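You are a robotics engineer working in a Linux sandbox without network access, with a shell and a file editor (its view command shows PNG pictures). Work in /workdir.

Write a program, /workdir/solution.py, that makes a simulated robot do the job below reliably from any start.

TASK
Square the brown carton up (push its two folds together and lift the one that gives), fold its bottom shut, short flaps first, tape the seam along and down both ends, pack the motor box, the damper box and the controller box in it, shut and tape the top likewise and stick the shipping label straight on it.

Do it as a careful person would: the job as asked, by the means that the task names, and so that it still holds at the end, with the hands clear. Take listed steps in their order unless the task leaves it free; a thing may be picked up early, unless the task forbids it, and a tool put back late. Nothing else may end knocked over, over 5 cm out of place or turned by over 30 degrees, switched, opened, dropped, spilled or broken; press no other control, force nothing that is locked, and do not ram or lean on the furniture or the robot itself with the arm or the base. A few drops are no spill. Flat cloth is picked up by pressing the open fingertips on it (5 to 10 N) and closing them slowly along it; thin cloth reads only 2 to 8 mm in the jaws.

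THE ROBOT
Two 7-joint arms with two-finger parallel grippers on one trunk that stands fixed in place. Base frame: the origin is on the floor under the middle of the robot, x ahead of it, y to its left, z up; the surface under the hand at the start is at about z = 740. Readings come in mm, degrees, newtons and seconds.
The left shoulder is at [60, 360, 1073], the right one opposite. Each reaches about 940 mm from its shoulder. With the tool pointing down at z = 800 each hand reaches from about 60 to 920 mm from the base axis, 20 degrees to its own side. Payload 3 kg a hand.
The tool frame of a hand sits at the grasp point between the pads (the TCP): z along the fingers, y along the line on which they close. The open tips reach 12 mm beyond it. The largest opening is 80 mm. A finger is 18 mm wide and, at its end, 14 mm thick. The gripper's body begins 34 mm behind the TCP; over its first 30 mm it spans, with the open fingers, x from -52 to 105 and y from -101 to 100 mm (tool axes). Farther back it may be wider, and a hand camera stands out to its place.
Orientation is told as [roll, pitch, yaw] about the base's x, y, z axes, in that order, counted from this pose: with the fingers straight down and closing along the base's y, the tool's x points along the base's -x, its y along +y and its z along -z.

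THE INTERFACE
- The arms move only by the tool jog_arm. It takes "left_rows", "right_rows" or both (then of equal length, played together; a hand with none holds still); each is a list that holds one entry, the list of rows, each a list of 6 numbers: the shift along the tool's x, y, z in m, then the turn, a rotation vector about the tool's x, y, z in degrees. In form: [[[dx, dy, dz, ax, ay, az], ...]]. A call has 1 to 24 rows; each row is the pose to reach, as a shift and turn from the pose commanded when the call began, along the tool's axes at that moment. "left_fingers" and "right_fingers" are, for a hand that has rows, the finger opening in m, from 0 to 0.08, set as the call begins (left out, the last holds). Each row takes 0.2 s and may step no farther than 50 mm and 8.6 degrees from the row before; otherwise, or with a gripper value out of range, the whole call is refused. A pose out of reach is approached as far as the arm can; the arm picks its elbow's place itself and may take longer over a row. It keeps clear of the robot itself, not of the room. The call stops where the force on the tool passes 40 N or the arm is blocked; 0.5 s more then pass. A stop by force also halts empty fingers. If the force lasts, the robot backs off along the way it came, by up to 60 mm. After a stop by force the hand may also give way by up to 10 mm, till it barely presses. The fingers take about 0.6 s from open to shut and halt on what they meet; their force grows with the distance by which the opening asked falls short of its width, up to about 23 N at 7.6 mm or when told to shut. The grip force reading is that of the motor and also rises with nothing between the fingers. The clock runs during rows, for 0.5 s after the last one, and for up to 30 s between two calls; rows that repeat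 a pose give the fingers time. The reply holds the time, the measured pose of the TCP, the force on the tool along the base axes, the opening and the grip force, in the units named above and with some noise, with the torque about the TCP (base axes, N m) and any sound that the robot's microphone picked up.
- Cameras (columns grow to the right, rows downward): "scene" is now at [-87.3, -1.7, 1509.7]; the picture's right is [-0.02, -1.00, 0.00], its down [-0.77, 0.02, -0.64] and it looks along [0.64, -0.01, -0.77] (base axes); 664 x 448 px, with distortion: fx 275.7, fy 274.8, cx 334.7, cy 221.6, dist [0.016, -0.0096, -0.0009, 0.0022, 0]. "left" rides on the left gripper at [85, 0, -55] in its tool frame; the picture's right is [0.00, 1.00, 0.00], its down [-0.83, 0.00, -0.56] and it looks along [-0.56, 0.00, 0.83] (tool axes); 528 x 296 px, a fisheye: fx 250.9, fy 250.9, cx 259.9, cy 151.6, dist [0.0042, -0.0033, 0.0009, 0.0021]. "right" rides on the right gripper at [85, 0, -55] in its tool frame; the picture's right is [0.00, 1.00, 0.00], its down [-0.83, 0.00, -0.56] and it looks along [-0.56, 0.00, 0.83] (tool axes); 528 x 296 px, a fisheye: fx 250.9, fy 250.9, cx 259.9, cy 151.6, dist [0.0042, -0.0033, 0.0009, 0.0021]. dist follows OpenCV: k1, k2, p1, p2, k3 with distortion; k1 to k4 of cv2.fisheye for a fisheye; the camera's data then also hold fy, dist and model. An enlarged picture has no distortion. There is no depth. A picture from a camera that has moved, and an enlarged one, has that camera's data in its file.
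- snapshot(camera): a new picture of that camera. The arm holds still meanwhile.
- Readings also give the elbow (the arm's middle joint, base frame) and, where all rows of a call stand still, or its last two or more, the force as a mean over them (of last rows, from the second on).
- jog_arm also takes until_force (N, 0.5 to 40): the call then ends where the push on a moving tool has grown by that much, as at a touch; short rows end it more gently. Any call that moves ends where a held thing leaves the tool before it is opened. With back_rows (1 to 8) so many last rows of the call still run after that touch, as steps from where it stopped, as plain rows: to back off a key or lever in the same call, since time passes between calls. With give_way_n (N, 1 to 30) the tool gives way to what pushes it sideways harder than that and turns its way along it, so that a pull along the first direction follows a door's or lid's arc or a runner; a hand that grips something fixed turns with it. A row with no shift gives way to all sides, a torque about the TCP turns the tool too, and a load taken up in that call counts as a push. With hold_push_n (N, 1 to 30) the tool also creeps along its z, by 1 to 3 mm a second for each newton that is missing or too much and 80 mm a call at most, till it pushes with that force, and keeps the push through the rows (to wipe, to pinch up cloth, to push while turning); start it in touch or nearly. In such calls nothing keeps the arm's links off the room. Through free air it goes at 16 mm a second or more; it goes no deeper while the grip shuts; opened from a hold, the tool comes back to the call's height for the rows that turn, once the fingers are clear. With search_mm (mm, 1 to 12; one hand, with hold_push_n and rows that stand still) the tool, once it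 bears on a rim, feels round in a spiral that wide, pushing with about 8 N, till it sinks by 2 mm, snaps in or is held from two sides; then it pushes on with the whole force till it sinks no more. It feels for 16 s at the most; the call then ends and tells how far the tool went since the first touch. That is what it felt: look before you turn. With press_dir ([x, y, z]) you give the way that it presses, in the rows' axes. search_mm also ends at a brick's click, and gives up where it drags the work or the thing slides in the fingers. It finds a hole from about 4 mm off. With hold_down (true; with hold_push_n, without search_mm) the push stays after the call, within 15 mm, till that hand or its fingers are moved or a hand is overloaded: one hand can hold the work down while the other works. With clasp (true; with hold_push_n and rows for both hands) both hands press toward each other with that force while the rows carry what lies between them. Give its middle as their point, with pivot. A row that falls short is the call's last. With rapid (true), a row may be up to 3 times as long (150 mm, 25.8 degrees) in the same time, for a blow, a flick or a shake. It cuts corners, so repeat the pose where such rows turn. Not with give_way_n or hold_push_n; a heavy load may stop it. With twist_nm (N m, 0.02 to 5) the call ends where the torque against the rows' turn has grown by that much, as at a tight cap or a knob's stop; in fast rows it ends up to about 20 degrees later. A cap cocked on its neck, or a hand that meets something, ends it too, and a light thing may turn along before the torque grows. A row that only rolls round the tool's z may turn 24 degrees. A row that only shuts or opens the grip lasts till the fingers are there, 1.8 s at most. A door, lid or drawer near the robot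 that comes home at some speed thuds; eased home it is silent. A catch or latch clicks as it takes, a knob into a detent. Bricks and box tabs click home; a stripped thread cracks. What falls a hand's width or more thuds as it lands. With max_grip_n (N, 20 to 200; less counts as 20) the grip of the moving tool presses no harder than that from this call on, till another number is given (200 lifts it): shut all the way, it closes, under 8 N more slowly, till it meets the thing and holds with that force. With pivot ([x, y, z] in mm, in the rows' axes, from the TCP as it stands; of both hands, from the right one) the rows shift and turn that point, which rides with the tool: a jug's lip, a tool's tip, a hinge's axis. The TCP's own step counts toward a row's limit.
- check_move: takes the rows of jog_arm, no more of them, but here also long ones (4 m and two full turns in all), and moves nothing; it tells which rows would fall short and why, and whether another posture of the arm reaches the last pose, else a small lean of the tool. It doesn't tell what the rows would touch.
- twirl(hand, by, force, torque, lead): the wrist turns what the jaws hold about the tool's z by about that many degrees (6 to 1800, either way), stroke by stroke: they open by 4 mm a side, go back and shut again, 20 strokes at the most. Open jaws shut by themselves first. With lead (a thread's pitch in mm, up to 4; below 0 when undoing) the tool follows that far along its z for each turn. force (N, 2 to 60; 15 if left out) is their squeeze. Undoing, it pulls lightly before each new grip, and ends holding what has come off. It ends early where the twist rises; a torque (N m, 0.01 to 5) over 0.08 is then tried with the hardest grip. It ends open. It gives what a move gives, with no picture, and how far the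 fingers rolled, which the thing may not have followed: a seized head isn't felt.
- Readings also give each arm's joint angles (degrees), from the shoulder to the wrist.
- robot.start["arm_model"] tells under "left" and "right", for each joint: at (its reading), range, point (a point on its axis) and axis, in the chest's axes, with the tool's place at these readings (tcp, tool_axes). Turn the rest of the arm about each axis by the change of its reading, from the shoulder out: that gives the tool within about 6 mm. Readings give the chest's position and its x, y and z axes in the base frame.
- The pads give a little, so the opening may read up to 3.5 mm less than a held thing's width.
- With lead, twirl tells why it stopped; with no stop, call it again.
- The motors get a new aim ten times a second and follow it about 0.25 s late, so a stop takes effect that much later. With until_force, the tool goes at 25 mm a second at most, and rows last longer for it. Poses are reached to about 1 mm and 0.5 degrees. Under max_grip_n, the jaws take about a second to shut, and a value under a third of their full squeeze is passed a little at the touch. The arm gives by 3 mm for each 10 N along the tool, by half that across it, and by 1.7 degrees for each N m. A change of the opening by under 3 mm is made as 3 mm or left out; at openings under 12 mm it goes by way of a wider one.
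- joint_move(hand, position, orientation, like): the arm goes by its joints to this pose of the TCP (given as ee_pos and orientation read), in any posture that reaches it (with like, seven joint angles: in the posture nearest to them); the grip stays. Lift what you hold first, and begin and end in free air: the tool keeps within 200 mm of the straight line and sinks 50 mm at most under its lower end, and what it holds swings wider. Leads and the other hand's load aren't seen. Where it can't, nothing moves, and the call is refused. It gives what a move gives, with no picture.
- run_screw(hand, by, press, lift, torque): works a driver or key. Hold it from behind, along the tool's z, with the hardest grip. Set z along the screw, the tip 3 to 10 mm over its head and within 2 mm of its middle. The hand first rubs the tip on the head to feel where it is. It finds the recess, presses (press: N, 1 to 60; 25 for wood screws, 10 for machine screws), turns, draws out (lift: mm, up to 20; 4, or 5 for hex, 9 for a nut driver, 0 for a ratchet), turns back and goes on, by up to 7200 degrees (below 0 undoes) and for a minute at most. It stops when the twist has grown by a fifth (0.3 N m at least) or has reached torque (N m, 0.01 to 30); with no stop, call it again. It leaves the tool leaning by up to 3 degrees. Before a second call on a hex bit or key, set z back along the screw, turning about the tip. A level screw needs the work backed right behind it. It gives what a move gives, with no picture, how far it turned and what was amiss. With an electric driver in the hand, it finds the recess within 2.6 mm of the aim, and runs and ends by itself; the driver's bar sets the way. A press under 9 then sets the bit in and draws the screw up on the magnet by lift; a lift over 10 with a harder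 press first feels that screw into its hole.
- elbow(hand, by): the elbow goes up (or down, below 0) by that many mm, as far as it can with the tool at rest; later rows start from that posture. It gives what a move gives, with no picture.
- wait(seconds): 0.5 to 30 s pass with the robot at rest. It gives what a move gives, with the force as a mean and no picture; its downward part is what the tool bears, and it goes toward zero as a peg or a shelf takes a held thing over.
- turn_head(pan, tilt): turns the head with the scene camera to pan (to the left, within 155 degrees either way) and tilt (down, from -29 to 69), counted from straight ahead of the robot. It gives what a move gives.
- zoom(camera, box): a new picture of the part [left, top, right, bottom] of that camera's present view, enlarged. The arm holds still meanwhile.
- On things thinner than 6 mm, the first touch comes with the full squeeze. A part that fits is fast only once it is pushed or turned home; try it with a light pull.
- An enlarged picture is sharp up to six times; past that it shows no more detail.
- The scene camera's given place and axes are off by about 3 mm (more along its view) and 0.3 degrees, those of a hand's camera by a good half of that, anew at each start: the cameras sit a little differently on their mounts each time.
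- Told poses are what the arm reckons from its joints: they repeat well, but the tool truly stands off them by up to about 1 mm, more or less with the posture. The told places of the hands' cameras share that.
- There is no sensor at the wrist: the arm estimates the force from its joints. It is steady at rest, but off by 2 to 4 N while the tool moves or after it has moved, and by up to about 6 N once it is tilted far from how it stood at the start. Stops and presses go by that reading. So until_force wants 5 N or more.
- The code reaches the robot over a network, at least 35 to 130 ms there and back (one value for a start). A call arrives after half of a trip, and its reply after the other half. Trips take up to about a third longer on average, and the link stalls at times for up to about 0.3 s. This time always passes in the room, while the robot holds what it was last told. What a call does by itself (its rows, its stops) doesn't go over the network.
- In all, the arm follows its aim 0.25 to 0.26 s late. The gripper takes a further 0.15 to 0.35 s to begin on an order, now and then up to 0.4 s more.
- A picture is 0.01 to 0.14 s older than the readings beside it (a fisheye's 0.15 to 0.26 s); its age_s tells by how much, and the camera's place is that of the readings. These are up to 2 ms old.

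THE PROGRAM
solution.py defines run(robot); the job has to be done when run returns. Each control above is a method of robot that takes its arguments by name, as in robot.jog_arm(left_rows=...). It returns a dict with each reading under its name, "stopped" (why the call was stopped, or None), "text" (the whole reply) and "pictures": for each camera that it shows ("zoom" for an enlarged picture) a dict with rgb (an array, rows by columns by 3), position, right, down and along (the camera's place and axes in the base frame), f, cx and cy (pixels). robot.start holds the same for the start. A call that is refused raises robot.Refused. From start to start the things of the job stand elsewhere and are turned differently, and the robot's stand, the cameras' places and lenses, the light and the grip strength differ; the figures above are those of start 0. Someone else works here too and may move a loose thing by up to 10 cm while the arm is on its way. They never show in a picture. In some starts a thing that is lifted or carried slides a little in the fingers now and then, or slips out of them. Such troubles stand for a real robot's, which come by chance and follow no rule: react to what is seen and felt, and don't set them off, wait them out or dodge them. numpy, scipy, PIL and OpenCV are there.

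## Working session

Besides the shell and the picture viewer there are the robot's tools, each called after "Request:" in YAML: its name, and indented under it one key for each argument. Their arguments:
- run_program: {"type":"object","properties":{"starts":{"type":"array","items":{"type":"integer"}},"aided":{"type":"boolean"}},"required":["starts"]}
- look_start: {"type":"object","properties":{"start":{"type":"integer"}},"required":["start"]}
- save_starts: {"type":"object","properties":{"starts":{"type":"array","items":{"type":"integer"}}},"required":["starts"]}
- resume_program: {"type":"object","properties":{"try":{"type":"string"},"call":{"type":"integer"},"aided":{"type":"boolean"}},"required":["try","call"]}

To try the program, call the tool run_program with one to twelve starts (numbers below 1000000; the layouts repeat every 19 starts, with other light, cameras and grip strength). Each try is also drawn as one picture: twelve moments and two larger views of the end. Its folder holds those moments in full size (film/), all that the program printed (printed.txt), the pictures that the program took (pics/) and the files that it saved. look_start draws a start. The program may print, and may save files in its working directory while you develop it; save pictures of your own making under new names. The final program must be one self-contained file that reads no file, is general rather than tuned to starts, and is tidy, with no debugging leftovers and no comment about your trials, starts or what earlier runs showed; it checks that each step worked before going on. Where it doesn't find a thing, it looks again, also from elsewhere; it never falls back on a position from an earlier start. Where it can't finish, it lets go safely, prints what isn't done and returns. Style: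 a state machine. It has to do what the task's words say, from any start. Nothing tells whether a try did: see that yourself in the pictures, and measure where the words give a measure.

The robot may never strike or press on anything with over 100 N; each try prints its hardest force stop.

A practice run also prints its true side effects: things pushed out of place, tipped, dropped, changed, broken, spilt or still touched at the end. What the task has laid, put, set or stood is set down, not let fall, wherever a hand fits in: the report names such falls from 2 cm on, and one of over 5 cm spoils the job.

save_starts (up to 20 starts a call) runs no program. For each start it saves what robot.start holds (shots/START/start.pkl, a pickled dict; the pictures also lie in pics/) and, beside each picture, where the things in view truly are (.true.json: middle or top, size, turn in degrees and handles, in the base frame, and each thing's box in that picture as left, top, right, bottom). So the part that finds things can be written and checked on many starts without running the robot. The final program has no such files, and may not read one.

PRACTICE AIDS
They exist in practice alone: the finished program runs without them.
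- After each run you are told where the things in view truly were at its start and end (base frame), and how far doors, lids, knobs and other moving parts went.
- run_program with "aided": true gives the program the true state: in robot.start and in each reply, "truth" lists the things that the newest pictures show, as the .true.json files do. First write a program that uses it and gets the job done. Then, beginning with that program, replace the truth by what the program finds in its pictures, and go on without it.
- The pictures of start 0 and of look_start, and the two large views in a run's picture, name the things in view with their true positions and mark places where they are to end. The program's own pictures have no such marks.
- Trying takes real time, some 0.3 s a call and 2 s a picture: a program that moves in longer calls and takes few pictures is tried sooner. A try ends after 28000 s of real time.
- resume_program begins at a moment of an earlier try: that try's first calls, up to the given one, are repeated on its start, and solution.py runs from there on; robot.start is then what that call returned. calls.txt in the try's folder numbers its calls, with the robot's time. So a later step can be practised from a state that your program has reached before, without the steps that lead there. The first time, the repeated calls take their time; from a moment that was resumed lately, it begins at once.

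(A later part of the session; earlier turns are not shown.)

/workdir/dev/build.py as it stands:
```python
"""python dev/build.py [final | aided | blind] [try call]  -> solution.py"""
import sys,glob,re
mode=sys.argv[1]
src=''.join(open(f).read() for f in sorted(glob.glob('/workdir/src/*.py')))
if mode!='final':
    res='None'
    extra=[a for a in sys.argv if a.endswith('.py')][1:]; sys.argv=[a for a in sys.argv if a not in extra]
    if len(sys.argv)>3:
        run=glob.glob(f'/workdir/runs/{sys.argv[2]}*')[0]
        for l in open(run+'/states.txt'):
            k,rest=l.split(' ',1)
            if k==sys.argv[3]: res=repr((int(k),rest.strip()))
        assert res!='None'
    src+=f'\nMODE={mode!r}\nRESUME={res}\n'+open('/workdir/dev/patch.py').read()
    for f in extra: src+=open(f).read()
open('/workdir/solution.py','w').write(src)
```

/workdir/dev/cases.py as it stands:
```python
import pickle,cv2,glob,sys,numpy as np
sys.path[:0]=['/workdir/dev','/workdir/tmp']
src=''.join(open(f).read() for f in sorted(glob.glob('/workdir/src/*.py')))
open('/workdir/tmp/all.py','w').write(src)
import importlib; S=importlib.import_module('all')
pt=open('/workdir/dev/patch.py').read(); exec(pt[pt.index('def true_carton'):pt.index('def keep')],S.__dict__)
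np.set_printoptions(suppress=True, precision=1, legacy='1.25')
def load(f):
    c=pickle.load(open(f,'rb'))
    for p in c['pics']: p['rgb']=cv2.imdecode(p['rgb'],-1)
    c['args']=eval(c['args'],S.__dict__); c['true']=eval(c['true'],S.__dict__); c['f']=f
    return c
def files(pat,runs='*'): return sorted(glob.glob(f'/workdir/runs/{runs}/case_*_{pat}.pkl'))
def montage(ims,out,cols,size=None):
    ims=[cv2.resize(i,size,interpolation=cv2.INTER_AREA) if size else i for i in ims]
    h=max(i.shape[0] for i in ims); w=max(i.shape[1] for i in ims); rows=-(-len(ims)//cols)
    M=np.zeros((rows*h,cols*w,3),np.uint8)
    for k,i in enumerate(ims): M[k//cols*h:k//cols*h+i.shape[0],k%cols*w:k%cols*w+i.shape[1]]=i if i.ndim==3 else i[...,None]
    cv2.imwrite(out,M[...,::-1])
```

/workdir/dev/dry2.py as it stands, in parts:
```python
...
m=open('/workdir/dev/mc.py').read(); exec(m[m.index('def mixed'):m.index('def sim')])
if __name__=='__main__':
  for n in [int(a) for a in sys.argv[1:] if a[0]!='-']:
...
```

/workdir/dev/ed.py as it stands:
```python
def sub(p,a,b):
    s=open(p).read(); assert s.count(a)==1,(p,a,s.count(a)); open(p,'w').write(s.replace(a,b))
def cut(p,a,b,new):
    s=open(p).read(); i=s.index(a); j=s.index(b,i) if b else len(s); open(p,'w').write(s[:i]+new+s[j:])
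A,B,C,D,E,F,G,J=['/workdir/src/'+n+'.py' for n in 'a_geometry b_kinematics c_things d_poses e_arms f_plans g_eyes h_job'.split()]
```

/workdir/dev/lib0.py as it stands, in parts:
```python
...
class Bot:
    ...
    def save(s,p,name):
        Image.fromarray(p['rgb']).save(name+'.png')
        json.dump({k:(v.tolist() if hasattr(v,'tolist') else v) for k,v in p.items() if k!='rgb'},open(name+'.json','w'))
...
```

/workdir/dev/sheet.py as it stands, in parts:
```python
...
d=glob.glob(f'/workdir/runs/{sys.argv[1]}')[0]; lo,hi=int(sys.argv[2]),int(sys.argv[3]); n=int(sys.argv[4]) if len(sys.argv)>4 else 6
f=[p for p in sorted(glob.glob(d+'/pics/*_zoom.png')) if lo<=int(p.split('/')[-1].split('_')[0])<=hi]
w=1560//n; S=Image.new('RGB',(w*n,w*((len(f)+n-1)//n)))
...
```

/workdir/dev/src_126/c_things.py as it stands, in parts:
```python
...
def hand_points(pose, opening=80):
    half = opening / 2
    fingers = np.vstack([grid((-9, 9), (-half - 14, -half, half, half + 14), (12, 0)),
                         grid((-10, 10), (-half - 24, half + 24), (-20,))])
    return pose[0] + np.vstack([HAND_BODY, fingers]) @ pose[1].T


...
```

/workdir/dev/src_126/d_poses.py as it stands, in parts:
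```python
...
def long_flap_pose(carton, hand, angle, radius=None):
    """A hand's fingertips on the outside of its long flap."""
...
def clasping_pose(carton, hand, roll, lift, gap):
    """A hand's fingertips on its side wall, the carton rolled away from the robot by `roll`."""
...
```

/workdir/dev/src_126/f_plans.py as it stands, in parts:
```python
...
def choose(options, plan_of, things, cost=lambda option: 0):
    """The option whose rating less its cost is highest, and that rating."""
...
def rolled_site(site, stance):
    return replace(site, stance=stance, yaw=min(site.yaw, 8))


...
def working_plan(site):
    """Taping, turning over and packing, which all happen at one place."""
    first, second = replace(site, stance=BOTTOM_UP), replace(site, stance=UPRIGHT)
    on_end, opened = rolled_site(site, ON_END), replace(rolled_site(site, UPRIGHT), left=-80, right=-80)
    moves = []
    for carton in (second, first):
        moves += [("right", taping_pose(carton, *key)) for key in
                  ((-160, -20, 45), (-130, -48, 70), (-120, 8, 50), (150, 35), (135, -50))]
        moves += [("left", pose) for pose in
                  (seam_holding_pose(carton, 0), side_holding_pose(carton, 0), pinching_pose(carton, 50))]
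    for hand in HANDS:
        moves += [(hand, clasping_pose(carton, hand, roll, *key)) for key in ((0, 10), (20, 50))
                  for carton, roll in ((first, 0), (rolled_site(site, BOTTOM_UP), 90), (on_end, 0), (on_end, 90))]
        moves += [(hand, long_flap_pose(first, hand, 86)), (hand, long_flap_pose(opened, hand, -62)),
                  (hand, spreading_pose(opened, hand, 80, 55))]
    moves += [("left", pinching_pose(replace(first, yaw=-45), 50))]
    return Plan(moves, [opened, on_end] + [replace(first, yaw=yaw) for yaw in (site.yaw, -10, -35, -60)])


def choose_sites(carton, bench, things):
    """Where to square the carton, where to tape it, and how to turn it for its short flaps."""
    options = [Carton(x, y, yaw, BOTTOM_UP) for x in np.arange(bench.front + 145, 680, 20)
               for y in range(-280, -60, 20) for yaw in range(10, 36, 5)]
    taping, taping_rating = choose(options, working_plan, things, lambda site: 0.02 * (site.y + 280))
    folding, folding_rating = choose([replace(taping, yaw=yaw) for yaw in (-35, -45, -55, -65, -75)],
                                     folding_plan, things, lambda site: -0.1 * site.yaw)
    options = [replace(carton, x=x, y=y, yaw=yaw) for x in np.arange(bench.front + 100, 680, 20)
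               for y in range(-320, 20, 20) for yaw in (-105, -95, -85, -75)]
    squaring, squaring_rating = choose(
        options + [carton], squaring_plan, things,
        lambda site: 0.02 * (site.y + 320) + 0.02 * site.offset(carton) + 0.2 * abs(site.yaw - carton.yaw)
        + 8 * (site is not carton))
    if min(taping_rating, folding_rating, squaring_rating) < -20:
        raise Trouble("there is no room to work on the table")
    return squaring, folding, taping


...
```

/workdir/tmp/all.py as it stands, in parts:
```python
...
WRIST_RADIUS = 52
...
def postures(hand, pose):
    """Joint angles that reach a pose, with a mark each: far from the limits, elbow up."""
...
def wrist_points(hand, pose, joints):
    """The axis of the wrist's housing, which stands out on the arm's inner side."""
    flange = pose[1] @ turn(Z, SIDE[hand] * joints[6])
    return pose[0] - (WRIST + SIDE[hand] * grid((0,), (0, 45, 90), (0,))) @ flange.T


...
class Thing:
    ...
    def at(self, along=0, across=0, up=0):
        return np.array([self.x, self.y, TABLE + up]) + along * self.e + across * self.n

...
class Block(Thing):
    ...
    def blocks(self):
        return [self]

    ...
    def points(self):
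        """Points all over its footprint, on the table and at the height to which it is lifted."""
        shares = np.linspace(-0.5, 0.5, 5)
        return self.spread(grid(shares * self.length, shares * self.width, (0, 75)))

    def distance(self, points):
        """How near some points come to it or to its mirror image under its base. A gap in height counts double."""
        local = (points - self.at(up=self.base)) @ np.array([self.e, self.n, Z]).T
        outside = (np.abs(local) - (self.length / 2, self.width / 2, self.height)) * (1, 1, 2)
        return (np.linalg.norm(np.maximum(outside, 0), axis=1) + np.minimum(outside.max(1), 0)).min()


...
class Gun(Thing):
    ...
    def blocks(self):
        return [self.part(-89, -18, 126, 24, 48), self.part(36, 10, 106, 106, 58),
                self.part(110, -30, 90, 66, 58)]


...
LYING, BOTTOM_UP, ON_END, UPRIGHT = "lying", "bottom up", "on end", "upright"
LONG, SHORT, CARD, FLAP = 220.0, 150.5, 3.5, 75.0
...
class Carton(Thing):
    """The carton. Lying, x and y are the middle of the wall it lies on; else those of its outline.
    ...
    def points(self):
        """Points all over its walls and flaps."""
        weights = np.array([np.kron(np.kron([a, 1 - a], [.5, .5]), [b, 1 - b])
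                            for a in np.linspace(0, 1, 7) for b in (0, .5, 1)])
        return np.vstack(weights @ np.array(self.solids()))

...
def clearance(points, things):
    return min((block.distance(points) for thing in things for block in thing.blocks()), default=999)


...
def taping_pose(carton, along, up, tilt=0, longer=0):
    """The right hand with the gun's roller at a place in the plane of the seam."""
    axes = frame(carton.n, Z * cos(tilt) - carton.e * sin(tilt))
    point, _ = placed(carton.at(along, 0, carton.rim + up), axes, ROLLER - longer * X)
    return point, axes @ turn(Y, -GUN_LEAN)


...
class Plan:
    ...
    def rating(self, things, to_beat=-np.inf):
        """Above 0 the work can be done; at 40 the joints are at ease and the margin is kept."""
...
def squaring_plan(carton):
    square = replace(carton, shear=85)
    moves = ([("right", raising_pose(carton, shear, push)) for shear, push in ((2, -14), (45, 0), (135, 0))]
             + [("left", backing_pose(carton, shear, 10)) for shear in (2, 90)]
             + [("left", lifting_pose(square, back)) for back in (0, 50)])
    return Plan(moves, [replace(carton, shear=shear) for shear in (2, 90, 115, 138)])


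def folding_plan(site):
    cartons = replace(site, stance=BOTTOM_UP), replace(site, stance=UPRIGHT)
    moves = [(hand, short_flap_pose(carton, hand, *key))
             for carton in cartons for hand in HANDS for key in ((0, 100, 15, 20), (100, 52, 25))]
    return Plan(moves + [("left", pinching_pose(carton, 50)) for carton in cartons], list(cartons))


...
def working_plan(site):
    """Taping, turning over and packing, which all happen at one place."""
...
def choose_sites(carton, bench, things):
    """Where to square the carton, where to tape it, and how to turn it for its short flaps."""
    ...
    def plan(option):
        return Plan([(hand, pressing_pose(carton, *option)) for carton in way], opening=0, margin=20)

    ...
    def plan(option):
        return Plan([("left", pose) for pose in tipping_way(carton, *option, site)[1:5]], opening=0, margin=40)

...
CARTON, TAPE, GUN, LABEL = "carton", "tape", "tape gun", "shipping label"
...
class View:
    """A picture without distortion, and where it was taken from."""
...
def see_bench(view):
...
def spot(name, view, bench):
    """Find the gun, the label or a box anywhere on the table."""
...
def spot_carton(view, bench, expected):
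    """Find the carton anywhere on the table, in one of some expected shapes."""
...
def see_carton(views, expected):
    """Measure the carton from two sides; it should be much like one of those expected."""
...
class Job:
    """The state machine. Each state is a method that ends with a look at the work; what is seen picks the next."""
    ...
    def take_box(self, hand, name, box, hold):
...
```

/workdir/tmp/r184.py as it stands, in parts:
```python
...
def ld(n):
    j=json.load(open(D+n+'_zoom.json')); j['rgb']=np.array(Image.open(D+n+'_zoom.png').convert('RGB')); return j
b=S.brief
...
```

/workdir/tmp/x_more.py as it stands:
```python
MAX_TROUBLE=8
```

View /workdir/runs/126_start197/film.png

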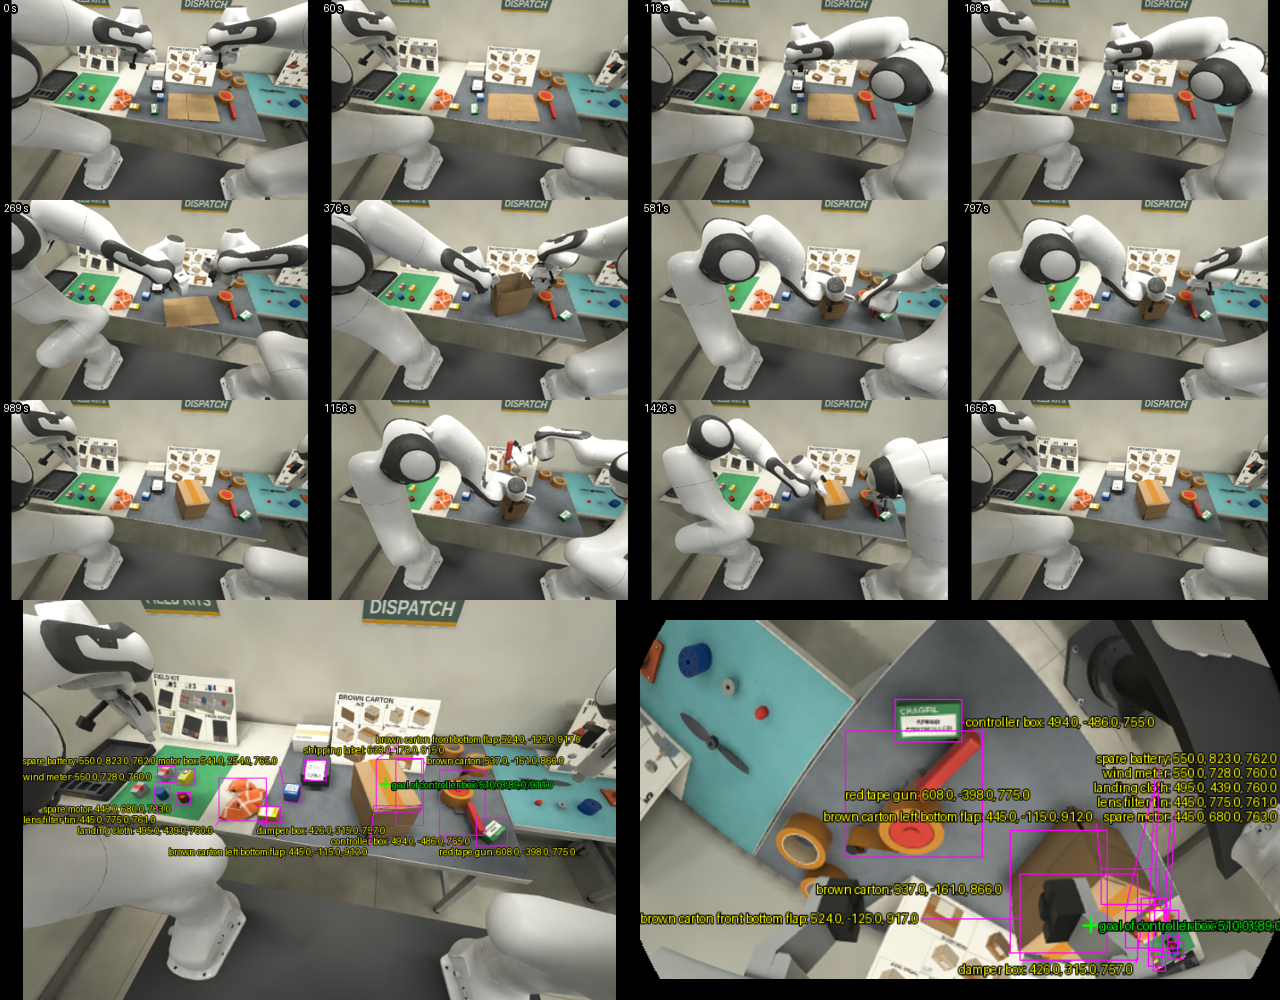

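```bash
cd /workdir && echo 'MAX_TROUBLE=6' > tmp/x_more.py && python dev/build.py blind tmp/x_more.py && python - <<'E'
from PIL import Image
D='runs/126_start197/pics/'
ims=[Image.open(D+n+'_zoom.png').convert('RGB') for n in ('017','022','042','285','286','289','291')]
S=Image.new('RGB',(1560,780))
for i,im in enumerate(ims):
    im.thumbnail((390,390)); S.paste(im,(i%4*390,i//4*390))
S.save('tmp/a.png')
E
```

```text
(no output)
```

View /workdir/tmp/a.png

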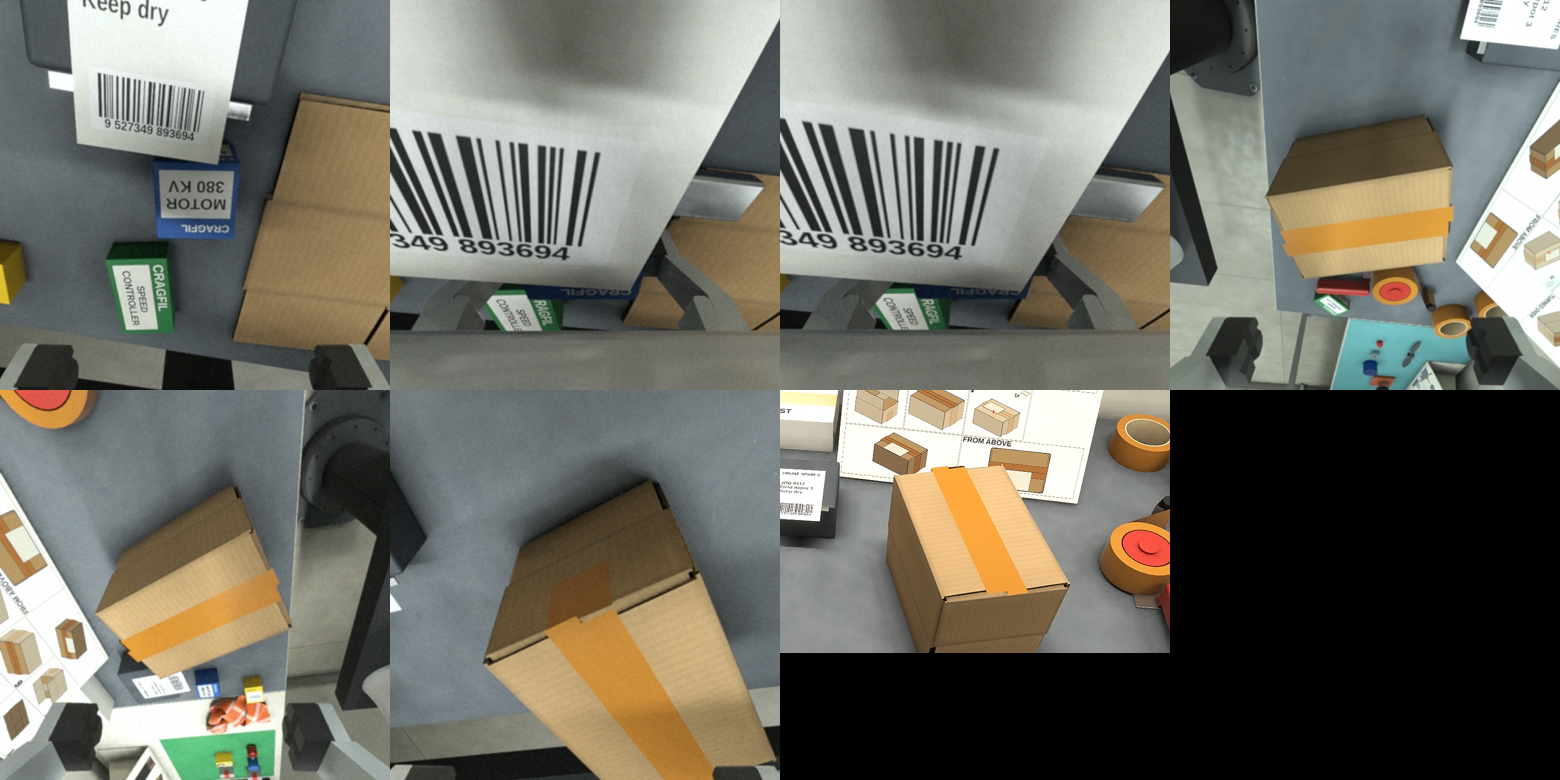

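```bash
cd /workdir && cat > tmp/r197.py <<'E'
import sys,warnings,time,json; sys.path.insert(0,'/workdir/dev'); warnings.simplefilter('ignore')
from cases import *
from all import *
from PIL import Image
D='runs/%s/pics/'%sys.argv[1]
def ld(n):
    j=json.load(open(D+n+'_zoom.json')); j['rgb']=np.array(Image.open(D+n+'_zoom.png').convert('RGB')); return j
b=S.brief
ids=[p[-12:-9] for p in sorted(glob.glob(D+'*_zoom.png'))]
v=View(ld(ids[0])); bench=see_bench(v); c0=Carton(0,0,-95,LYING,2)
rough=spot_carton(v,bench,[c0]); vl,vr=View(ld(ids[1])),View(ld(ids[2])); c=see_carton([vl,vr],[rough]); err=np.clip(rough.at(SHORT/2)-c.at(SHORT/2),-20,20)
v2=View(ld(ids[3]),v.table_tint); v2.origin-=err; bench=see_bench(v2)
things={n:spot(n,v2,bench) for n in [GUN,LABEL]}
obs=[bench,*things.values()]
sq,fo,ta=choose_sites(c,bench,obs); print('front',round(bench.front),'leaf',b(bench.leaflet),[b(t) for t in things.values()]); print(b(ta),working_plan(ta).rating(obs),clearance(working_plan(ta).points(),obs))
for st in (BOTTOM_UP,UPRIGHT):
  cc=replace(ta,stance=st)
  for key in ((150,35),(137,-45),(102,15),(55,8),(0,6.5,24),(-70,3.5,50),(-112,3.5,50),(-124,6.5,55),(-131,0,62),(-131,-8,70),(-114,-10,70),(-114,-48,70),(-160,-20,45),(-170,60,25)):
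    p=taping_pose(cc,*key); j,m=postures('right',p); k=m.argmax(); print(st,key,p[0].round(),round(m[k]),j[k].round())
E
python tmp/r197.py 126_start197; cat > tmp/x_197.py <<'E'

MAX_TROUBLE=0
Job.take_box.__defaults__=None
see_held=lambda *a:True
E
python dev/build.py blind tmp/x_197.py
```

```text
front 333 leaf B(777.3 -75.2 1.0 0 423.6 265 0) ['G(602.0 -366.5 6.2 0)', 'L(635.6 179.6 185.0 75)']
C(517.8 -80 20 bottom up 90 0 0 0 0 False) -7.775757500488225 -4.749470073928876
bottom up (150, 35) [ 689.  -18. 1124.] 45 [ 6. 34. 10. 78. 66. 86. 68.]
bottom up (137, -45) [ 677.  -22. 1044.] 45 [ 4. 37. 12. 85. 65. 82. 60.]
bottom up (102, 15) [ 644.  -34. 1104.] 44 [ 1. 26. 14. 93. 65. 83. 62.]
bottom up (55, 8) [ 600.  -50. 1097.] 44 [ -5.  19.  19. 105.  66.  82.  58.]
bottom up (0, 6.5, 24) [ 480.  -94. 1094.] 37 [ 50.  -7. -39. 136.  74.  77.  26.]
bottom up (-70, 3.5, 50) [ 348. -142. 1056.] 8 [ 21. -28. -15. 165.  79.  75.  -8.]
bottom up (-112, 3.5, 50) [ 308. -156. 1056.] 1 [ 11. -37.  -8. 172.  77.  79.  -6.]
bottom up (-124, 6.5, 55) [ 286. -164. 1049.] -4 [  0. -41.  -0. 177.  79.  86. -12.]
bottom up (-131, 0, 62) [ 266. -171. 1026.] -8 [  7. -42. -11. 182.  76.  81. -22.]
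bottom up (-131, -8, 70) [ 254. -176.  998.] -10 [  8. -37. -15. 184.  76.  81. -38.]
bottom up (-114, -10, 70) [ 269. -170.  996.] -7 [ 15. -32. -19. 181.  78.  78. -40.]
bottom up (-114, -48, 70) [ 269. -170.  958.] -5 [ -7. -17.   5. 178.  84.  87. -52.]
bottom up (-160, -20, 45) [ 275. -168. 1041.] -5 [  8. -44.  -9. 178.  73.  80.   0.]
bottom up (-170, 60, 25) [ 317. -153. 1147.] 12 [  4. -43.  -1. 162.  70.  89.  34.]
upright (150, 35) [ 689.  -18. 1050.] 45 [ 4. 39. 13. 81. 64. 82. 62.]
upright (137, -45) [677. -22. 970.] 45 [ 6. 42. 10. 85. 66. 80. 54.]
upright (102, 15) [ 644.  -34. 1030.] 44 [-1. 32. 17. 95. 64. 79. 56.]
upright (55, 8) [ 600.  -50. 1023.] 44 [  8.  24.   5. 106.  70.  82.  50.]
upright (0, 6.5, 24) [ 480.  -94. 1020.] 36 [  6.   3.   5. 137.  78.  78.  16.]
upright (-70, 3.5, 50) [ 348. -142.  982.] 8 [ 40. -15. -34. 165.  81.  72. -22.]
upright (-112, 3.5, 50) [ 308. -156.  982.] 2 [ 19. -21. -16. 172.  80.  75. -22.]
upright (-124, 6.5, 55) [ 286. -164.  975.] -3 [ -4. -22.   6. 176.  83.  84. -30.]
upright (-131, 0, 62) [ 266. -171.  952.] -5 [ 28. -21. -32. 179.  78.  74. -42.]
upright (-131, -8, 70) [ 254. -176.  924.] -5 [ 41. -11. -47. 178.  79.  77. -60.]
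upright (-114, -10, 70) [ 269. -170.  922.] -3 [ 58. -10. -62. 175.  81.  76. -60.]
upright (-114, -48, 70) [ 269. -170.  884.] 1 [-64.  15.  58. 171.  80.  72. -68.]
upright (-160, -20, 45) [ 275. -168.  967.] -4 [ 19. -25. -19. 177.  76.  74. -18.]
upright (-170, 60, 25) [ 317. -153. 1073.] 7 [  3. -35.   1. 166.  72.  85.  22.]
```

Request:
run_program:
  starts: [197]

```text
start 197: the program ran to its end; ended at 401 s after 161 calls; force stops 0; side effects: ship carton back bottom is still touched; ship gun is still touched; picture: runs/127_start197/film.png
truly, at the start (base frame, mm): brown carton middle [513.0, -38.0, 742.0], turned -84.0 degrees; motor box middle [549.0, 139.0, 765.0], turned 103.0 degrees; brown carton inside top [468.0, -43.0, 818.0], turned -84.0 degrees; damper box middle [426.0, 315.0, 757.0], turned -177.0 degrees; controller box middle [436.0, 162.0, 755.0], turned -165.0 degrees; shipping label middle [638.0, 178.0, 815.0], turned -85.0 degrees; brown carton back wall middle [529.0, -187.0, 751.0], turned to 178.0 degrees (shut 90.0, open 0.0); brown carton back top flap middle [618.0, -177.0, 751.0], turned to 0.0 degrees (shut 90.0, open 0.0); brown carton back bottom flap middle [441.0, -197.0, 751.0], turned to 0.0 degrees (shut 90.0, open 0.0); label feeder middle [663.0, 181.0, 777.0], turned -85.0 degrees; brown carton front top flap middle [601.0, -28.0, 742.0], turned to 0.0 degrees (shut 90.0, open 0.0); red tape gun middle [598.0, -372.0, 769.0], turned 4.0 degrees; landing cloth middle [495.0, 439.0, 760.0], its own corners [[521.0, 539.0, 741.0], [556.0, 459.0, 756.0], [526.0, 388.0, 782.0], [378.0, 475.0, 741.0]], 23% lying open; brown carton left wall middle [509.0, -3.0, 748.0], turned to 2.0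 degrees (shut 90.0, open 0.0); brown carton left top flap middle [593.0, 6.0, 748.0], turned to 0.0 degrees (shut 90.0, open 0.0); brown carton front bottom flap middle [424.0, -48.0, 742.0], turned to 0.0 degrees (shut 90.0, open 0.0)
truly, at the end (base frame, mm): brown carton middle [538.0, -155.0, 866.0], turned 20.0 degrees; motor box middle [542.0, 254.0, 765.0], turned 90.0 degrees; brown carton inside top [511.0, -83.0, 911.0], turned 20.0 degrees; damper box middle [426.0, 315.0, 757.0], turned -177.0 degrees; controller box middle [494.0, -482.0, 755.0], turned 135.0 degrees; shipping label middle [638.0, 178.0, 815.0], turned -85.0 degrees; brown carton back bottom flap middle [504.0, -45.0, 917.0], turned to 90.3 degrees (shut 90.0, open 0.0); red tape gun middle [326.0, -155.0, 1049.0], turned 19.0 degrees; brown carton back wall middle [490.0, -9.0, 866.0], turned to 92.6 degrees (shut 90.0, open 0.0); brown carton front bottom flap middle [524.0, -120.0, 917.0], turned to 90.3 degrees (shut 90.0, open 0.0); brown carton left bottom flap middle [445.0, -110.0, 911.0], turned to 93.4 degrees (shut 90.0, open 0.0); brown carton back top flap middle [491.0, -10.0, 778.0], turned to 1.2 degrees (shut 90.0, open 0.0); brown carton left wall middle [409.0, -121.0, 866.0], turned to 87.4 degrees (shut 90.0, open 0.0); brown carton front top flap middle [538.0, -155.0, 778.0], turned to 0.2 degrees (shut 90.0, open 0.0); brown carton left top flap middle [409.0, -121.0, 782.0], turned to 0.0 degrees (shut 90.0, open 0.0); label feeder middle [663.0, 181.0, 777.0], turned -85.0 degrees
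truly, parts that move: brown carton back wall turns from 90 (shut) to 0 (open) degrees: 178 at the start, 45 to 178 on the way, 92.6 at the end; brown carton back top flap turns from 90 (shut) to 0 (open) degrees: 0 at the start, 0 to 3.5 on the way, 1.2 at the end; brown carton back bottom flap turns from 90 (shut) to 0 (open) degrees: 0 at the start, -2.3 to 90.3 on the way, 90.3 at the end; brown carton front top flap turns from 90 (shut) to 0 (open) degrees: 0 at the start, -1.9 to 2 on the way, 0.2 at the end; brown carton left wall turns from 90 (shut) to 0 (open) degrees: 2 at the start, 2 to 135 on the way, 87.4 at the end; brown carton left top flap turns from 90 (shut) to 0 (open) degrees: 0 at the start, 0 to 0 on the way, 0 at the end; brown carton front bottom flap turns from 90 (shut) to 0 (open) degrees: 0 at the start, 0 to 90.3 on the way, 90.3 at the end; brown carton left bottom flap turns from 90 (shut) to 0 (open) degrees: 0 at the start, 0 to 159 on the way, 93.4 at the end
   reach 161 tape:1875 lay_tape:1983 right hand out of reach, approached as far as the arm can: row 5 (row 5: joint 4 at its end (1 is at the shoulder); short by 4.0 mm and 1.0 degrees)
tape: a pose was out of reach
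too much trouble 161
calls 161 real 377
```

```bash
cd /workdir && awk '/== tape/{c++} c>=1' runs/127_start197/moves.txt | cut -c1-230 | head -50
```

```text
== tape 135
136 336.4 joi tape:1875 approach:1439 | r [574,-388,1070] F[1,0,1] w60 q[6,-6,-9,125,-1,60,-9]
137 337.7 jog tape:1875 look_down_at:1556 | r [574,-389,919] F[-1,-1,1] w80 q[5,8,-8,134,2,39,-11]
    see tape gun G(598.9 -371.3 5.0 0) 1.1s
139 342.3 joi tape:1875 approach:1439 | l [453,-108,1076] F[1,0,0] w60 q[41,0,10,126,-40,28,63]
140 343.3 jog tape:1875 use_gun:1899 | l [454,-108,1006] F[-1,-1,1] w78 q[41,7,9,128,-54,22,76]
141 346.6 jog tape:1875 use_gun:1900 | l [453,-110,934] F[1,-2,15] w78 q[43,16,5,126,-71,18,93]
142 347.8 jog tape:1875 take_gun:1938 | r [556,-393,814] F[1,-1,0] w46 q[-6,20,5,145,20,0,-26]
143 350.1 jog tape:1875 take_gun:1939 | r [556,-393,769] F[0,0,0] w46 q[-10,28,8,143,20,-6,-28]
144 351.6 jog tape:1875 take_gun:1940 | r [556,-393,770] F[0,0,0] w28 q[-10,28,8,143,20,-6,-28]
145 354.0 jog tape:1875 take_gun:1941 | r [576,-391,770] F[1,-2,-1] w28 q[-13,30,12,141,19,-10,-28]
146 355.6 jog tape:1875 take_gun:1942 | r [576,-391,770] F[-2,0,0] w22 q[-12,30,12,141,19,-10,-28]
147 360.9 jog tape:1875 use_gun:1903 | r [610,-244,1081] F[-2,-2,-1] w22 q[-4,16,2,100,39,92,33]
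148 364.2 jog tape:1875 use_gun:1903 | r [685,-22,1124] F[-3,-2,0] w22 q[5,34,11,79,65,87,68]
149 365.8 jog tape:1875 lay_tape:1970 | r [673,-26,1044] F[-3,-1,-1] w22 q[6,36,8,86,67,84,59]
150 367.9 jog tape:1875 lay_tape:1971 | r [654,-34,1043] F[5,3,-1] w22 q[6,31,9,93,68,82,54] !! heard: rip
151 370.9 jog tape:1875 lay_tape:1971 | r [654,-34,1064] F[4,3,-2] w22 q[6,30,9,92,67,83,57] !! heard: rip
152 373.8 jog tape:1875 lay_tape:1971 | r [653,-35,1084] F[3,2,-1] w22 q[5,28,9,92,67,84,58] !! heard: rip
153 377.0 jog tape:1875 lay_tape:1974 | r [641,-38,1105] F[-2,-1,-2] w22 q[5,26,9,94,67,86,61]
154 379.3 jog tape:1875 lay_tape:1975 | r [641,-38,1103] F[-2,-1,6] w22 q[5,26,9,94,67,86,61] !! heard: rip
155 381.8 jog tape:1875 lay_tape:1978 | r [596,-55,1103] F[-2,-1,4] w22 q[4,18,9,105,68,85,58] !! heard: rip
156 384.8 jog tape:1875 lay_tape:1979 | l [520,-14,951] F[0,0,2] w60 q[-32,30,65,135,-26,6,-21]
157 386.8 jog tape:1875 lay_tape:1981 | l [521,-15,934] F[-2,-1,21] w60 q[-27,31,60,135,-27,2,-20]
158 392.1 jog tape:1875 lay_tape:1982 | r [465,-104,1098] F[-2,0,10] w22 q[2,-8,8,139,77,82,21] !! heard: rip, rip, rip
159 397.5 jog tape:1875 lay_tape:1982 | r [337,-152,1059] F[-2,0,4] w23 q[1,-30,2,167,81,85,-10] !! heard: rip, rip, rip, rip
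160 399.4 jog tape:1875 lay_tape:1982 | r [303,-164,1059] F[-2,0,5] w23 q[-1,-38,1,173,78,86,-7] !! heard: rip
161 401.1 jog tape:1875 lay_tape:1983 | r [294,-168,1055] F[-2,0,0] w22 q[-46,-53,42,174,90,120,-12] !! right hand out of reach, approached as far as the arm can: row 5 (row 5: joint 4 at its end (1 is at the shoulder); short by 4
```

```bash
cd /workdir && cat > tmp/sites2.py <<'E'
import sys,warnings,time,json,pickle,os; sys.path.insert(0,'/workdir/dev'); warnings.simplefilter('ignore')
from cases import *
from all import *
from PIL import Image
b=S.brief
def perceive(D):
    def ld(n):
        j=json.load(open(D+n+'_zoom.json')); j['rgb']=np.array(Image.open(D+n+'_zoom.png').convert('RGB')); return j
    ids=[p[-12:-9] for p in sorted(glob.glob(D+'*_zoom.png'))]
    v=View(ld(ids[0])); bench=see_bench(v); c0=Carton(0,0,-95,LYING,2)
    rough=spot_carton(v,bench,[c0]); vl,vr=View(ld(ids[1])),View(ld(ids[2])); c=see_carton([vl,vr],[rough]); err=np.clip(rough.at(SHORT/2)-c.at(SHORT/2),-20,20)
    v2=View(ld(ids[3]),v.table_tint); v2.origin-=err; bench=see_bench(v2)
    return c,bench,{n:spot(n,v2,bench) for n in [GUN,LABEL]}
if __name__=='__main__':
    out={}
    for d in sorted(glob.glob('runs/*_start*')):
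        r=int(d[5:8])
        if r in (98,103,112,113,114,121,126):
            try: out[d[5:]]=repr(perceive(d+'/pics/'))
            except Exception as e: print(d,'failed',e)
    json.dump(out,open('tmp/perceived.json','w')); print(len(out))
E
time python tmp/sites2.py
```

```text
64
real	2m14.879s
user	2m12.992s
sys	0m1.864s
```

```bash
cd /workdir && cat > tmp/sites3.py <<'E'
import sys,warnings,time,json; sys.path.insert(0,'/workdir/dev'); warnings.simplefilter('ignore')
from cases import *
from all import *
b=S.brief; P=json.load(open('tmp/perceived.json'))
def parts(plan,obs):
    pts=plan.points(); cl=[(round(bl.distance(pts),1),type(t).__name__[0]+str(i)) for t in obs for i,bl in enumerate(t.blocks())]
    ms=[];ws=[]
    for k,(h,p) in enumerate(plan.moves):
        j,m=postures(h,p)
        ms.append((round(m.max(),1) if len(m) else -100,k))
        if len(m): ws.append((round(clearance(wrist_points(h,p,j[m.argmax()]),obs)-WRIST_RADIUS,1),k))
    return sorted(cl)[:2],min(ms),min(ws)
if __name__=='__main__':
  for k in sorted(P,key=lambda k:(int(k.split('start')[1])%19,k))[int(sys.argv[1])::2]:
    c,bench,things=eval(P[k]); obs=[bench,*things.values()]
    sq,fo,ta=choose_sites(c,bench,obs)
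    print(f"{int(k.split('start')[1])%19:2d}",k[:3]+k[9:],f'{ta.x:.0f} {ta.y} {ta.yaw}',*parts(working_plan(ta),obs),'fold',round(folding_plan(fo).rating(obs)),'sq',round(squaring_plan(sq).rating(obs)))
E
(python tmp/sites3.py 0 > tmp/s0.txt 2>&1 &); sleep 2; python tmp/sites3.py 1 > tmp/s1.txt 2>&1; sleep 25; sort tmp/s0.txt tmp/s1.txt | tr -d "'"
```

```text
 0 09895 543 -120 35 [(12.8, G1), (18.4, L1)] (15.6, 9) (116.0, 27) fold 28 sq 32
 0 103114 541 -120 35 [(16.0, G1), (20.5, L1)] (15.3, 9) (119.3, 9) fold 28 sq 32
 0 112152 542 -120 35 [(17.7, L1), (18.1, G1)] (15.4, 9) (116.7, 27) fold 28 sq 32
 0 114171 541 -120 35 [(12.5, G1), (16.9, L1)] (15.3, 9) (115.8, 27) fold 28 sq 32
 0 126190 541 -120 35 [(17.6, G1), (22.1, L1)] (15.2, 9) (118.8, 9) fold 28 sq 31
 1 103115 505 -120 35 [(15.8, B6), (16.2, B4)] (10.2, 9) (65.5, 27) fold 24 sq 29
 1 114172 502 -140 35 [(8.4, G1), (12.8, B6)] (12.0, 9) (71.9, 27) fold 26 sq 28
 1 126191 523 -100 35 [(7.0, B4), (11.8, B0)] (12.2, 9) (58.9, 31) fold 23 sq 29
 2 09897 552 -220 30 [(16.2, L1), (17.1, L0)] (20.0, 0) (102.8, 27) fold 39 sq 11
 2 112135 550 -220 30 [(16.9, L1), (19.3, L0)] (19.8, 16) (101.9, 27) fold 37 sq 11
 2 114173 553 -220 30 [(16.8, L1), (19.1, L0)] (20.1, 0) (102.0, 27) fold 32 sq 11
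 2 126192 552 -220 30 [(16.2, L1), (17.3, L0)] (20.0, 0) (99.9, 27) fold 32 sq 11
 3 09898 581 -260 25 [(29.6, G1), (43.2, L1)] (20.9, 16) (122.3, 13) fold 37 sq 38
 3 112136 596 -280 20 [(19.8, G1), (47.0, B3)] (20.1, 0) (119.7, 9) fold 38 sq 38
 3 114174 583 -260 25 [(20.2, G1), (38.6, L1)] (21.1, 16) (124.1, 13) fold 38 sq 37
 3 126193 579 -260 25 [(22.0, G1), (38.7, L1)] (20.7, 16) (120.7, 13) fold 37 sq 38
 4 103118 549 -80 35 [(10.0, G1), (37.4, L1)] (12.8, 9) (124.7, 9) fold 23 sq 35
 4 114175 551 -80 35 [(13.0, G1), (41.0, G2)] (13.0, 9) (126.1, 9) fold 23 sq 35
 4 126194 551 -80 35 [(9.3, G1), (37.7, L1)] (13.2, 9) (126.5, 9) fold 23 sq 35
 5 098100 529 -220 30 [(10.7, L1), (18.7, B6)] (16.9, 9) (94.2, 13) fold 32 sq 29
 5 112138 532 -220 30 [(12.4, L1), (21.8, L0)] (17.8, 9) (96.7, 13) fold 34 sq 30
 5 113138 531 -220 30 [(12.0, L1), (21.2, B6)] (17.6, 9) (96.2, 13) fold 33 sq 29
 5 113157 554 -280 25 [(10.7, G1), (11.3, L0)] (16.7, 16) (89.4, 13) fold 40 sq 30
 5 114176 532 -220 30 [(13.0, L1), (21.5, B6)] (17.7, 9) (96.3, 13) fold 33 sq 30
 5 126195 547 -260 25 [(10.3, L1), (11.5, L0)] (17.5, 16) (96.1, 13) fold 39 sq 29
 6 103120 635 -260 10 [(39.9, L1), (48.5, G1)] (9.2, 11) (80.7, 9) fold 31 sq 39
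 6 114177 630 -280 10 [(44.9, G1), (52.1, L1)] (12.4, 11) (81.5, 9) fold 29 sq 40
 6 126196 633 -260 10 [(48.3, G1), (48.3, L1)] (10.8, 9) (78.1, 9) fold 32 sq 39
 7 103121 499 -80 35 [(-2.0, G1), (9.3, B6)] (6.8, 9) (76.9, 9) fold 22 sq 27
 7 114178 502 -80 35 [(1.8, G1), (12.6, B6)] (7.4, 9) (80.1, 9) fold 17 sq 29
 7 126197 518 -80 20 [(-4.7, B6), (-2.9, G1)] (-7.8, 9) (6.2, 8) fold 22 sq 28
 8 103122 627 -280 10 [(50.9, G1), (57.3, G0)] (12.2, 9) (77.8, 9) fold 31 sq 40
 8 121179 628 -280 10 [(53.3, G1), (58.6, G0)] (12.5, 9) (79.0, 9) fold 31 sq 40
 9 098104 553 -100 35 [(17.1, L1), (21.0, G1)] (15.3, 9) (128.3, 9) fold 26 sq 33
 9 112142 552 -100 35 [(16.5, L1), (21.0, G1)] (15.3, 9) (128.0, 9) fold 26 sq 33
 9 113161 549 -120 35 [(10.5, G1), (18.5, G2)] (16.5, 9) (127.3, 9) fold 29 sq 33
 9 114180 548 -100 35 [(21.0, G1), (21.8, L1)] (14.1, 9) (123.9, 9) fold 26 sq 33
10 103124 561 -280 25 [(10.9, L1), (11.6, G1)] (17.4, 16) (96.4, 13) fold 39 sq 21
10 121181 563 -260 25 [(12.2, L1), (15.1, L0)] (19.0, 16) (109.4, 13) fold 40 sq 22
11 098106 582 -260 25 [(21.0, G1), (53.4, B6)] (21.0, 16) (123.0, 13) fold 38 sq 38
11 112144 580 -260 25 [(15.5, G1), (52.0, B6)] (20.9, 16) (121.7, 13) fold 37 sq 38
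11 121182 578 -260 25 [(19.6, G1), (50.0, B6)] (20.6, 16) (119.9, 13) fold 37 sq 38
12 103126 561 -200 35 [(16.2, L1), (18.6, L0)] (21.6, 16) (110.6, 13) fold 35 sq 32
12 121183 562 -200 35 [(16.2, L1), (18.6, L0)] (21.7, 16) (111.3, 13) fold 32 sq 33
13 103127 583 -260 25 [(18.6, L1), (22.3, G1)] (21.1, 16) (123.8, 13) fold 38 sq 37
13 113165 578 -260 25 [(21.9, L1), (28.5, G1)] (20.6, 16) (119.3, 13) fold 36 sq 38
13 121184 582 -260 25 [(18.3, L1), (28.6, G1)] (21.0, 16) (123.4, 13) fold 38 sq 37
14 103128 629 -280 10 [(23.0, G1), (42.9, G0)] (12.7, 9) (80.3, 9) fold 30 sq 39
14 114185 631 -280 10 [(24.6, G1), (44.5, G0)] (12.1, 11) (81.7, 9) fold 29 sq 40
14 121185 631 -280 10 [(24.3, G1), (44.3, G0)] (12.4, 11) (81.5, 9) fold 29 sq 40
15 098110 579 -220 30 [(10.2, G1), (39.6, G2)] (17.3, 11) (131.1, 13) fold 34 sq 39
15 112129 581 -220 30 [(10.9, G1), (39.8, G2)] (15.3, 11) (132.7, 13) fold 34 sq 37
15 113167 579 -220 30 [(11.0, G1), (39.8, G2)] (17.5, 11) (130.9, 13) fold 33 sq 39
15 121186 582 -220 30 [(9.8, G1), (39.5, G2)] (14.7, 11) (133.2, 13) fold 34 sq 37
16 098111 533 -180 35 [(12.8, L1), (18.8, G1)] (19.9, 0) (106.0, 13) fold 36 sq 33
16 112130 549 -200 35 [(12.3, G1), (15.9, L1)] (20.5, 16) (100.9, 13) fold 35 sq 34
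16 121187 531 -180 35 [(14.8, L1), (21.0, G1)] (19.8, 9) (105.2, 13) fold 36 sq 33
17 098112 532 -280 30 [(8.5, L0), (8.5, L1)] (13.2, 20) (56.4, 13) fold 38 sq 22
17 112131 529 -280 30 [(10.6, L0), (13.3, L1)] (12.8, 20) (53.0, 13) fold 40 sq 22
17 126188 510 -280 30 [(11.7, B6), (14.6, L0)] (10.9, 20) (41.4, 13) fold 39 sq 22
18 098113 513 -120 35 [(4.8, L1), (6.1, G1)] (11.0, 9) (72.8, 31) fold 24 sq 29
18 112132 509 -120 35 [(5.0, L1), (11.6, L0)] (10.6, 9) (76.4, 31) fold 24 sq 28
18 113170 511 -100 35 [(4.2, L1), (6.2, L0)] (9.9, 9) (60.4, 31) fold 21 sq 28
18 126189 511 -100 35 [(4.2, L1), (6.2, L0)] (9.8, 9) (65.0, 31) fold 21 sq 28
```

```bash
cd /workdir && cat > tmp/sites4.py <<'E'
import sys; sys.path.insert(0,'tmp'); sys.argv=sys.argv[:1]
from sites3 import *
for k in ('126_start197','114_start178'):
    c,bench,things=eval(P[k]); obs=[bench,*things.values()]; print(k,b(things[GUN]),b(things[LABEL]))
    R=[]
    for x in np.arange(bench.front+145,600,20):
        for y in range(-100,-10,20):
            for yaw in (25,30,35,40):
                s=Carton(x,y,yaw,BOTTOM_UP); R.append((working_plan(s).rating(obs,-12),s))
    R.sort(key=lambda r:-r[0])
    for r,s in R[:8]:
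        pl=working_plan(s); g=things[GUN].blocks()[1]
        who=min([(round(g.distance(hand_points(p))),i) for i,(h,p) in enumerate(pl.moves)]+[(round(g.distance(sh.points())),100+i) for i,sh in enumerate(pl.shapes)])
        print(round(r,1),f'{s.x:.0f} {s.y} {s.yaw}',*parts(pl,obs),who)
E
python tmp/sites4.py; sed -n 80,120p dev/dry2.py
```

```text
126_start197 G(602.0 -366.5 6.2 0) L(635.6 179.6 185.0 75)
7.7 478 -40 40 [(7.1, 'L1'), (11.7, 'B6')] (7.7, 9) (76.5, 20) (13, 31)
6.7 478 -20 40 [(5.8, 'L1'), (11.7, 'B6')] (6.7, 9) (76.5, 20) (33, 31)
6.7 498 -40 40 [(4.2, 'L1'), (10.7, 'G1')] (10.4, 9) (93.6, 20) (11, 31)
6.7 498 -20 40 [(4.2, 'L1'), (10.1, 'L0')] (9.6, 9) (93.6, 20) (30, 31)
6.7 518 -40 40 [(4.2, 'L1'), (6.2, 'L0')] (12.5, 9) (113.6, 20) (9, 31)
6.7 518 -20 35 [(4.2, 'L1'), (6.2, 'L0')] (7.8, 9) (93.3, 9) (17, 31)
6.7 518 -20 40 [(4.2, 'L1'), (6.2, 'L0')] (11.9, 5) (110.7, 20) (29, 31)
6.7 538 -20 35 [(4.2, 'L1'), (6.2, 'L0')] (7.6, 11) (113.3, 9) (15, 31)
114_start178 G(602.9 -376.0 2.5 0) L(639.2 178.5 185.0 75)
9.0 482 -60 40 [(5.7, 'G1'), (8.9, 'L1')] (9.0, 9) (81.5, 20) (6, 31)
8.5 482 -40 40 [(6.7, 'L1'), (15.8, 'B6')] (8.5, 9) (80.6, 20) (25, 31)
8.0 542 -80 40 [(5.0, 'G1'), (9.2, 'L0')] (8.4, 11) (116.5, 27) (5, 31)
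7.9 502 -60 40 [(4.9, 'G1'), (6.8, 'L1')] (12.5, 9) (98.7, 20) (5, 31)
7.3 482 -20 40 [(5.4, 'L1'), (15.8, 'B6')] (7.3, 9) (80.6, 20) (39, 27)
6.7 522 -60 40 [(4.2, 'G1'), (6.2, 'L0')] (13.6, 9) (118.6, 20) (4, 31)
6.7 502 -40 40 [(4.2, 'L1'), (11.1, 'L0')] (10.8, 9) (97.7, 20) (24, 31)
6.7 502 -20 40 [(4.2, 'L1'), (9.7, 'L0')] (10.3, 9) (97.7, 20) (44, 27)
    def carry(name,hand,box,hold,spot,f=job.carry): print(f'    {nm} carry {name[:3]} {hand[0]} {hold} {box.x:.0f},{box.y:.0f},{box.yaw:.0f} -> {spot.x:.0f},{spot.y:.0f},{spot.yaw:.0f}'); f(name,hand,box,hold,spot)
    def nudge(name,*a,f=job.nudge): b=job.things[name]; r=f(name,*a); r and print('    nudge',name,(job.things[name].at()-b.at()).round()); return r
    cp=S.__dict__.setdefault('cp0',S.choose_pinch)
    def pin(*a): r=cp(*a); return r
    S.choose_pinch=pin
    job.carry=carry; job.nudge=nudge
    try:
      for i in range(40):
        job.tries=1+sum(1 for _ in ()) if i==0 else (job.tries+1 if state.__name__==nm and len(job.done)==nd else 1); nd=len(job.done)
        R.packed=False; t=time.process_time(); nm=state.__name__; before=dict(job.things); state(); state=job.next_state()
        if V: print(nm,R.n,R.rows,f'{time.process_time()-t:.1f}s')
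        if nm=='survey': print('   ',S.brief(job.carton),'->',*[S.brief(x)[:22] for x in(job.squaring_site,job.folding_site,job.taping_site)],f'{time.process_time()-t:.1f}s', 'ratings',[round(f(x).rating(job.obstacles(*S.BOX_SIZES))) for f,x in((S.squaring_plan,job.squaring_site),(S.folding_plan,job.folding_site),(S.working_plan,job.taping_site))])
        if nm=='slide_carton': print('    slide',S.brief(job.carton))
        if time.process_time()-t>15: print('    slow',nm,round(time.process_time()-t))
        if not state or (nm=='square' and '-s' in sys.argv): break
    except (S.Trouble,KeyError) as e: print('   TROUBLE',nm,repr(e))
    print('    calls',R.n,'rows',R.rows)
```

```bash
cd /workdir && python - <<'E'
import sys; sys.path.insert(0,'dev')
from ed import *
cut(F,'''        moves += [(hand, clasping_pose(carton, hand, roll, *key))''','''        moves += [(hand, long_flap_pose(first''','''        for start, end in ((first, rolled_site(site, BOTTOM_UP)), (on_end, on_end)):
            moves += [(hand, clasping_pose(start, hand, 0, *key)) for key in ((0, 15), (50, 40))]
            moves += [(hand, clasping_pose(end, hand, 90, *key)) for key in ((0, 10), (20, 50))]
''')
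sub(F,'''               for y in range(-280, -60, 20) for yaw in range(10, 36, 5)]
    taping, taping_rating = choose(options, working_plan, things, lambda site: 0.02 * (site.y + 280))
''','''               for y in range(-280, -20, 20) for yaw in range(10, 36, 5)]
    options = [site for site in options if working_plan(site).rating([], 3) > 3]
    taping, taping_rating = choose(options, working_plan, things, lambda site: 0.02 * (site.y + 280))
''')
E
cat > tmp/t1.py <<'E'
import sys; sys.path.insert(0,'tmp'); sys.argv=sys.argv[:1]
from sites3 import *
for k in ('126_start197','114_start178'):
    c,bench,things=eval(P[k]); obs=[bench,*things.values()]; t=time.process_time()
    sq,fo,ta=choose_sites(c,bench,obs); print(b(ta),parts(working_plan(ta),obs),time.process_time()-t)
E
python tmp/t1.py
```

```text
C(537.8 -60 35 bottom up 90 0 0 0 0 False) ([(5.7, 'G1'), (6.2, 'L0')], (11.7, 9), (113.3, 9)) 24.247263852
C(541.9 -60 35 bottom up 90 0 0 0 0 False) ([(6.2, 'L0'), (8.2, 'G1')], (12.5, 9), (117.4, 9)) 23.314034241
```

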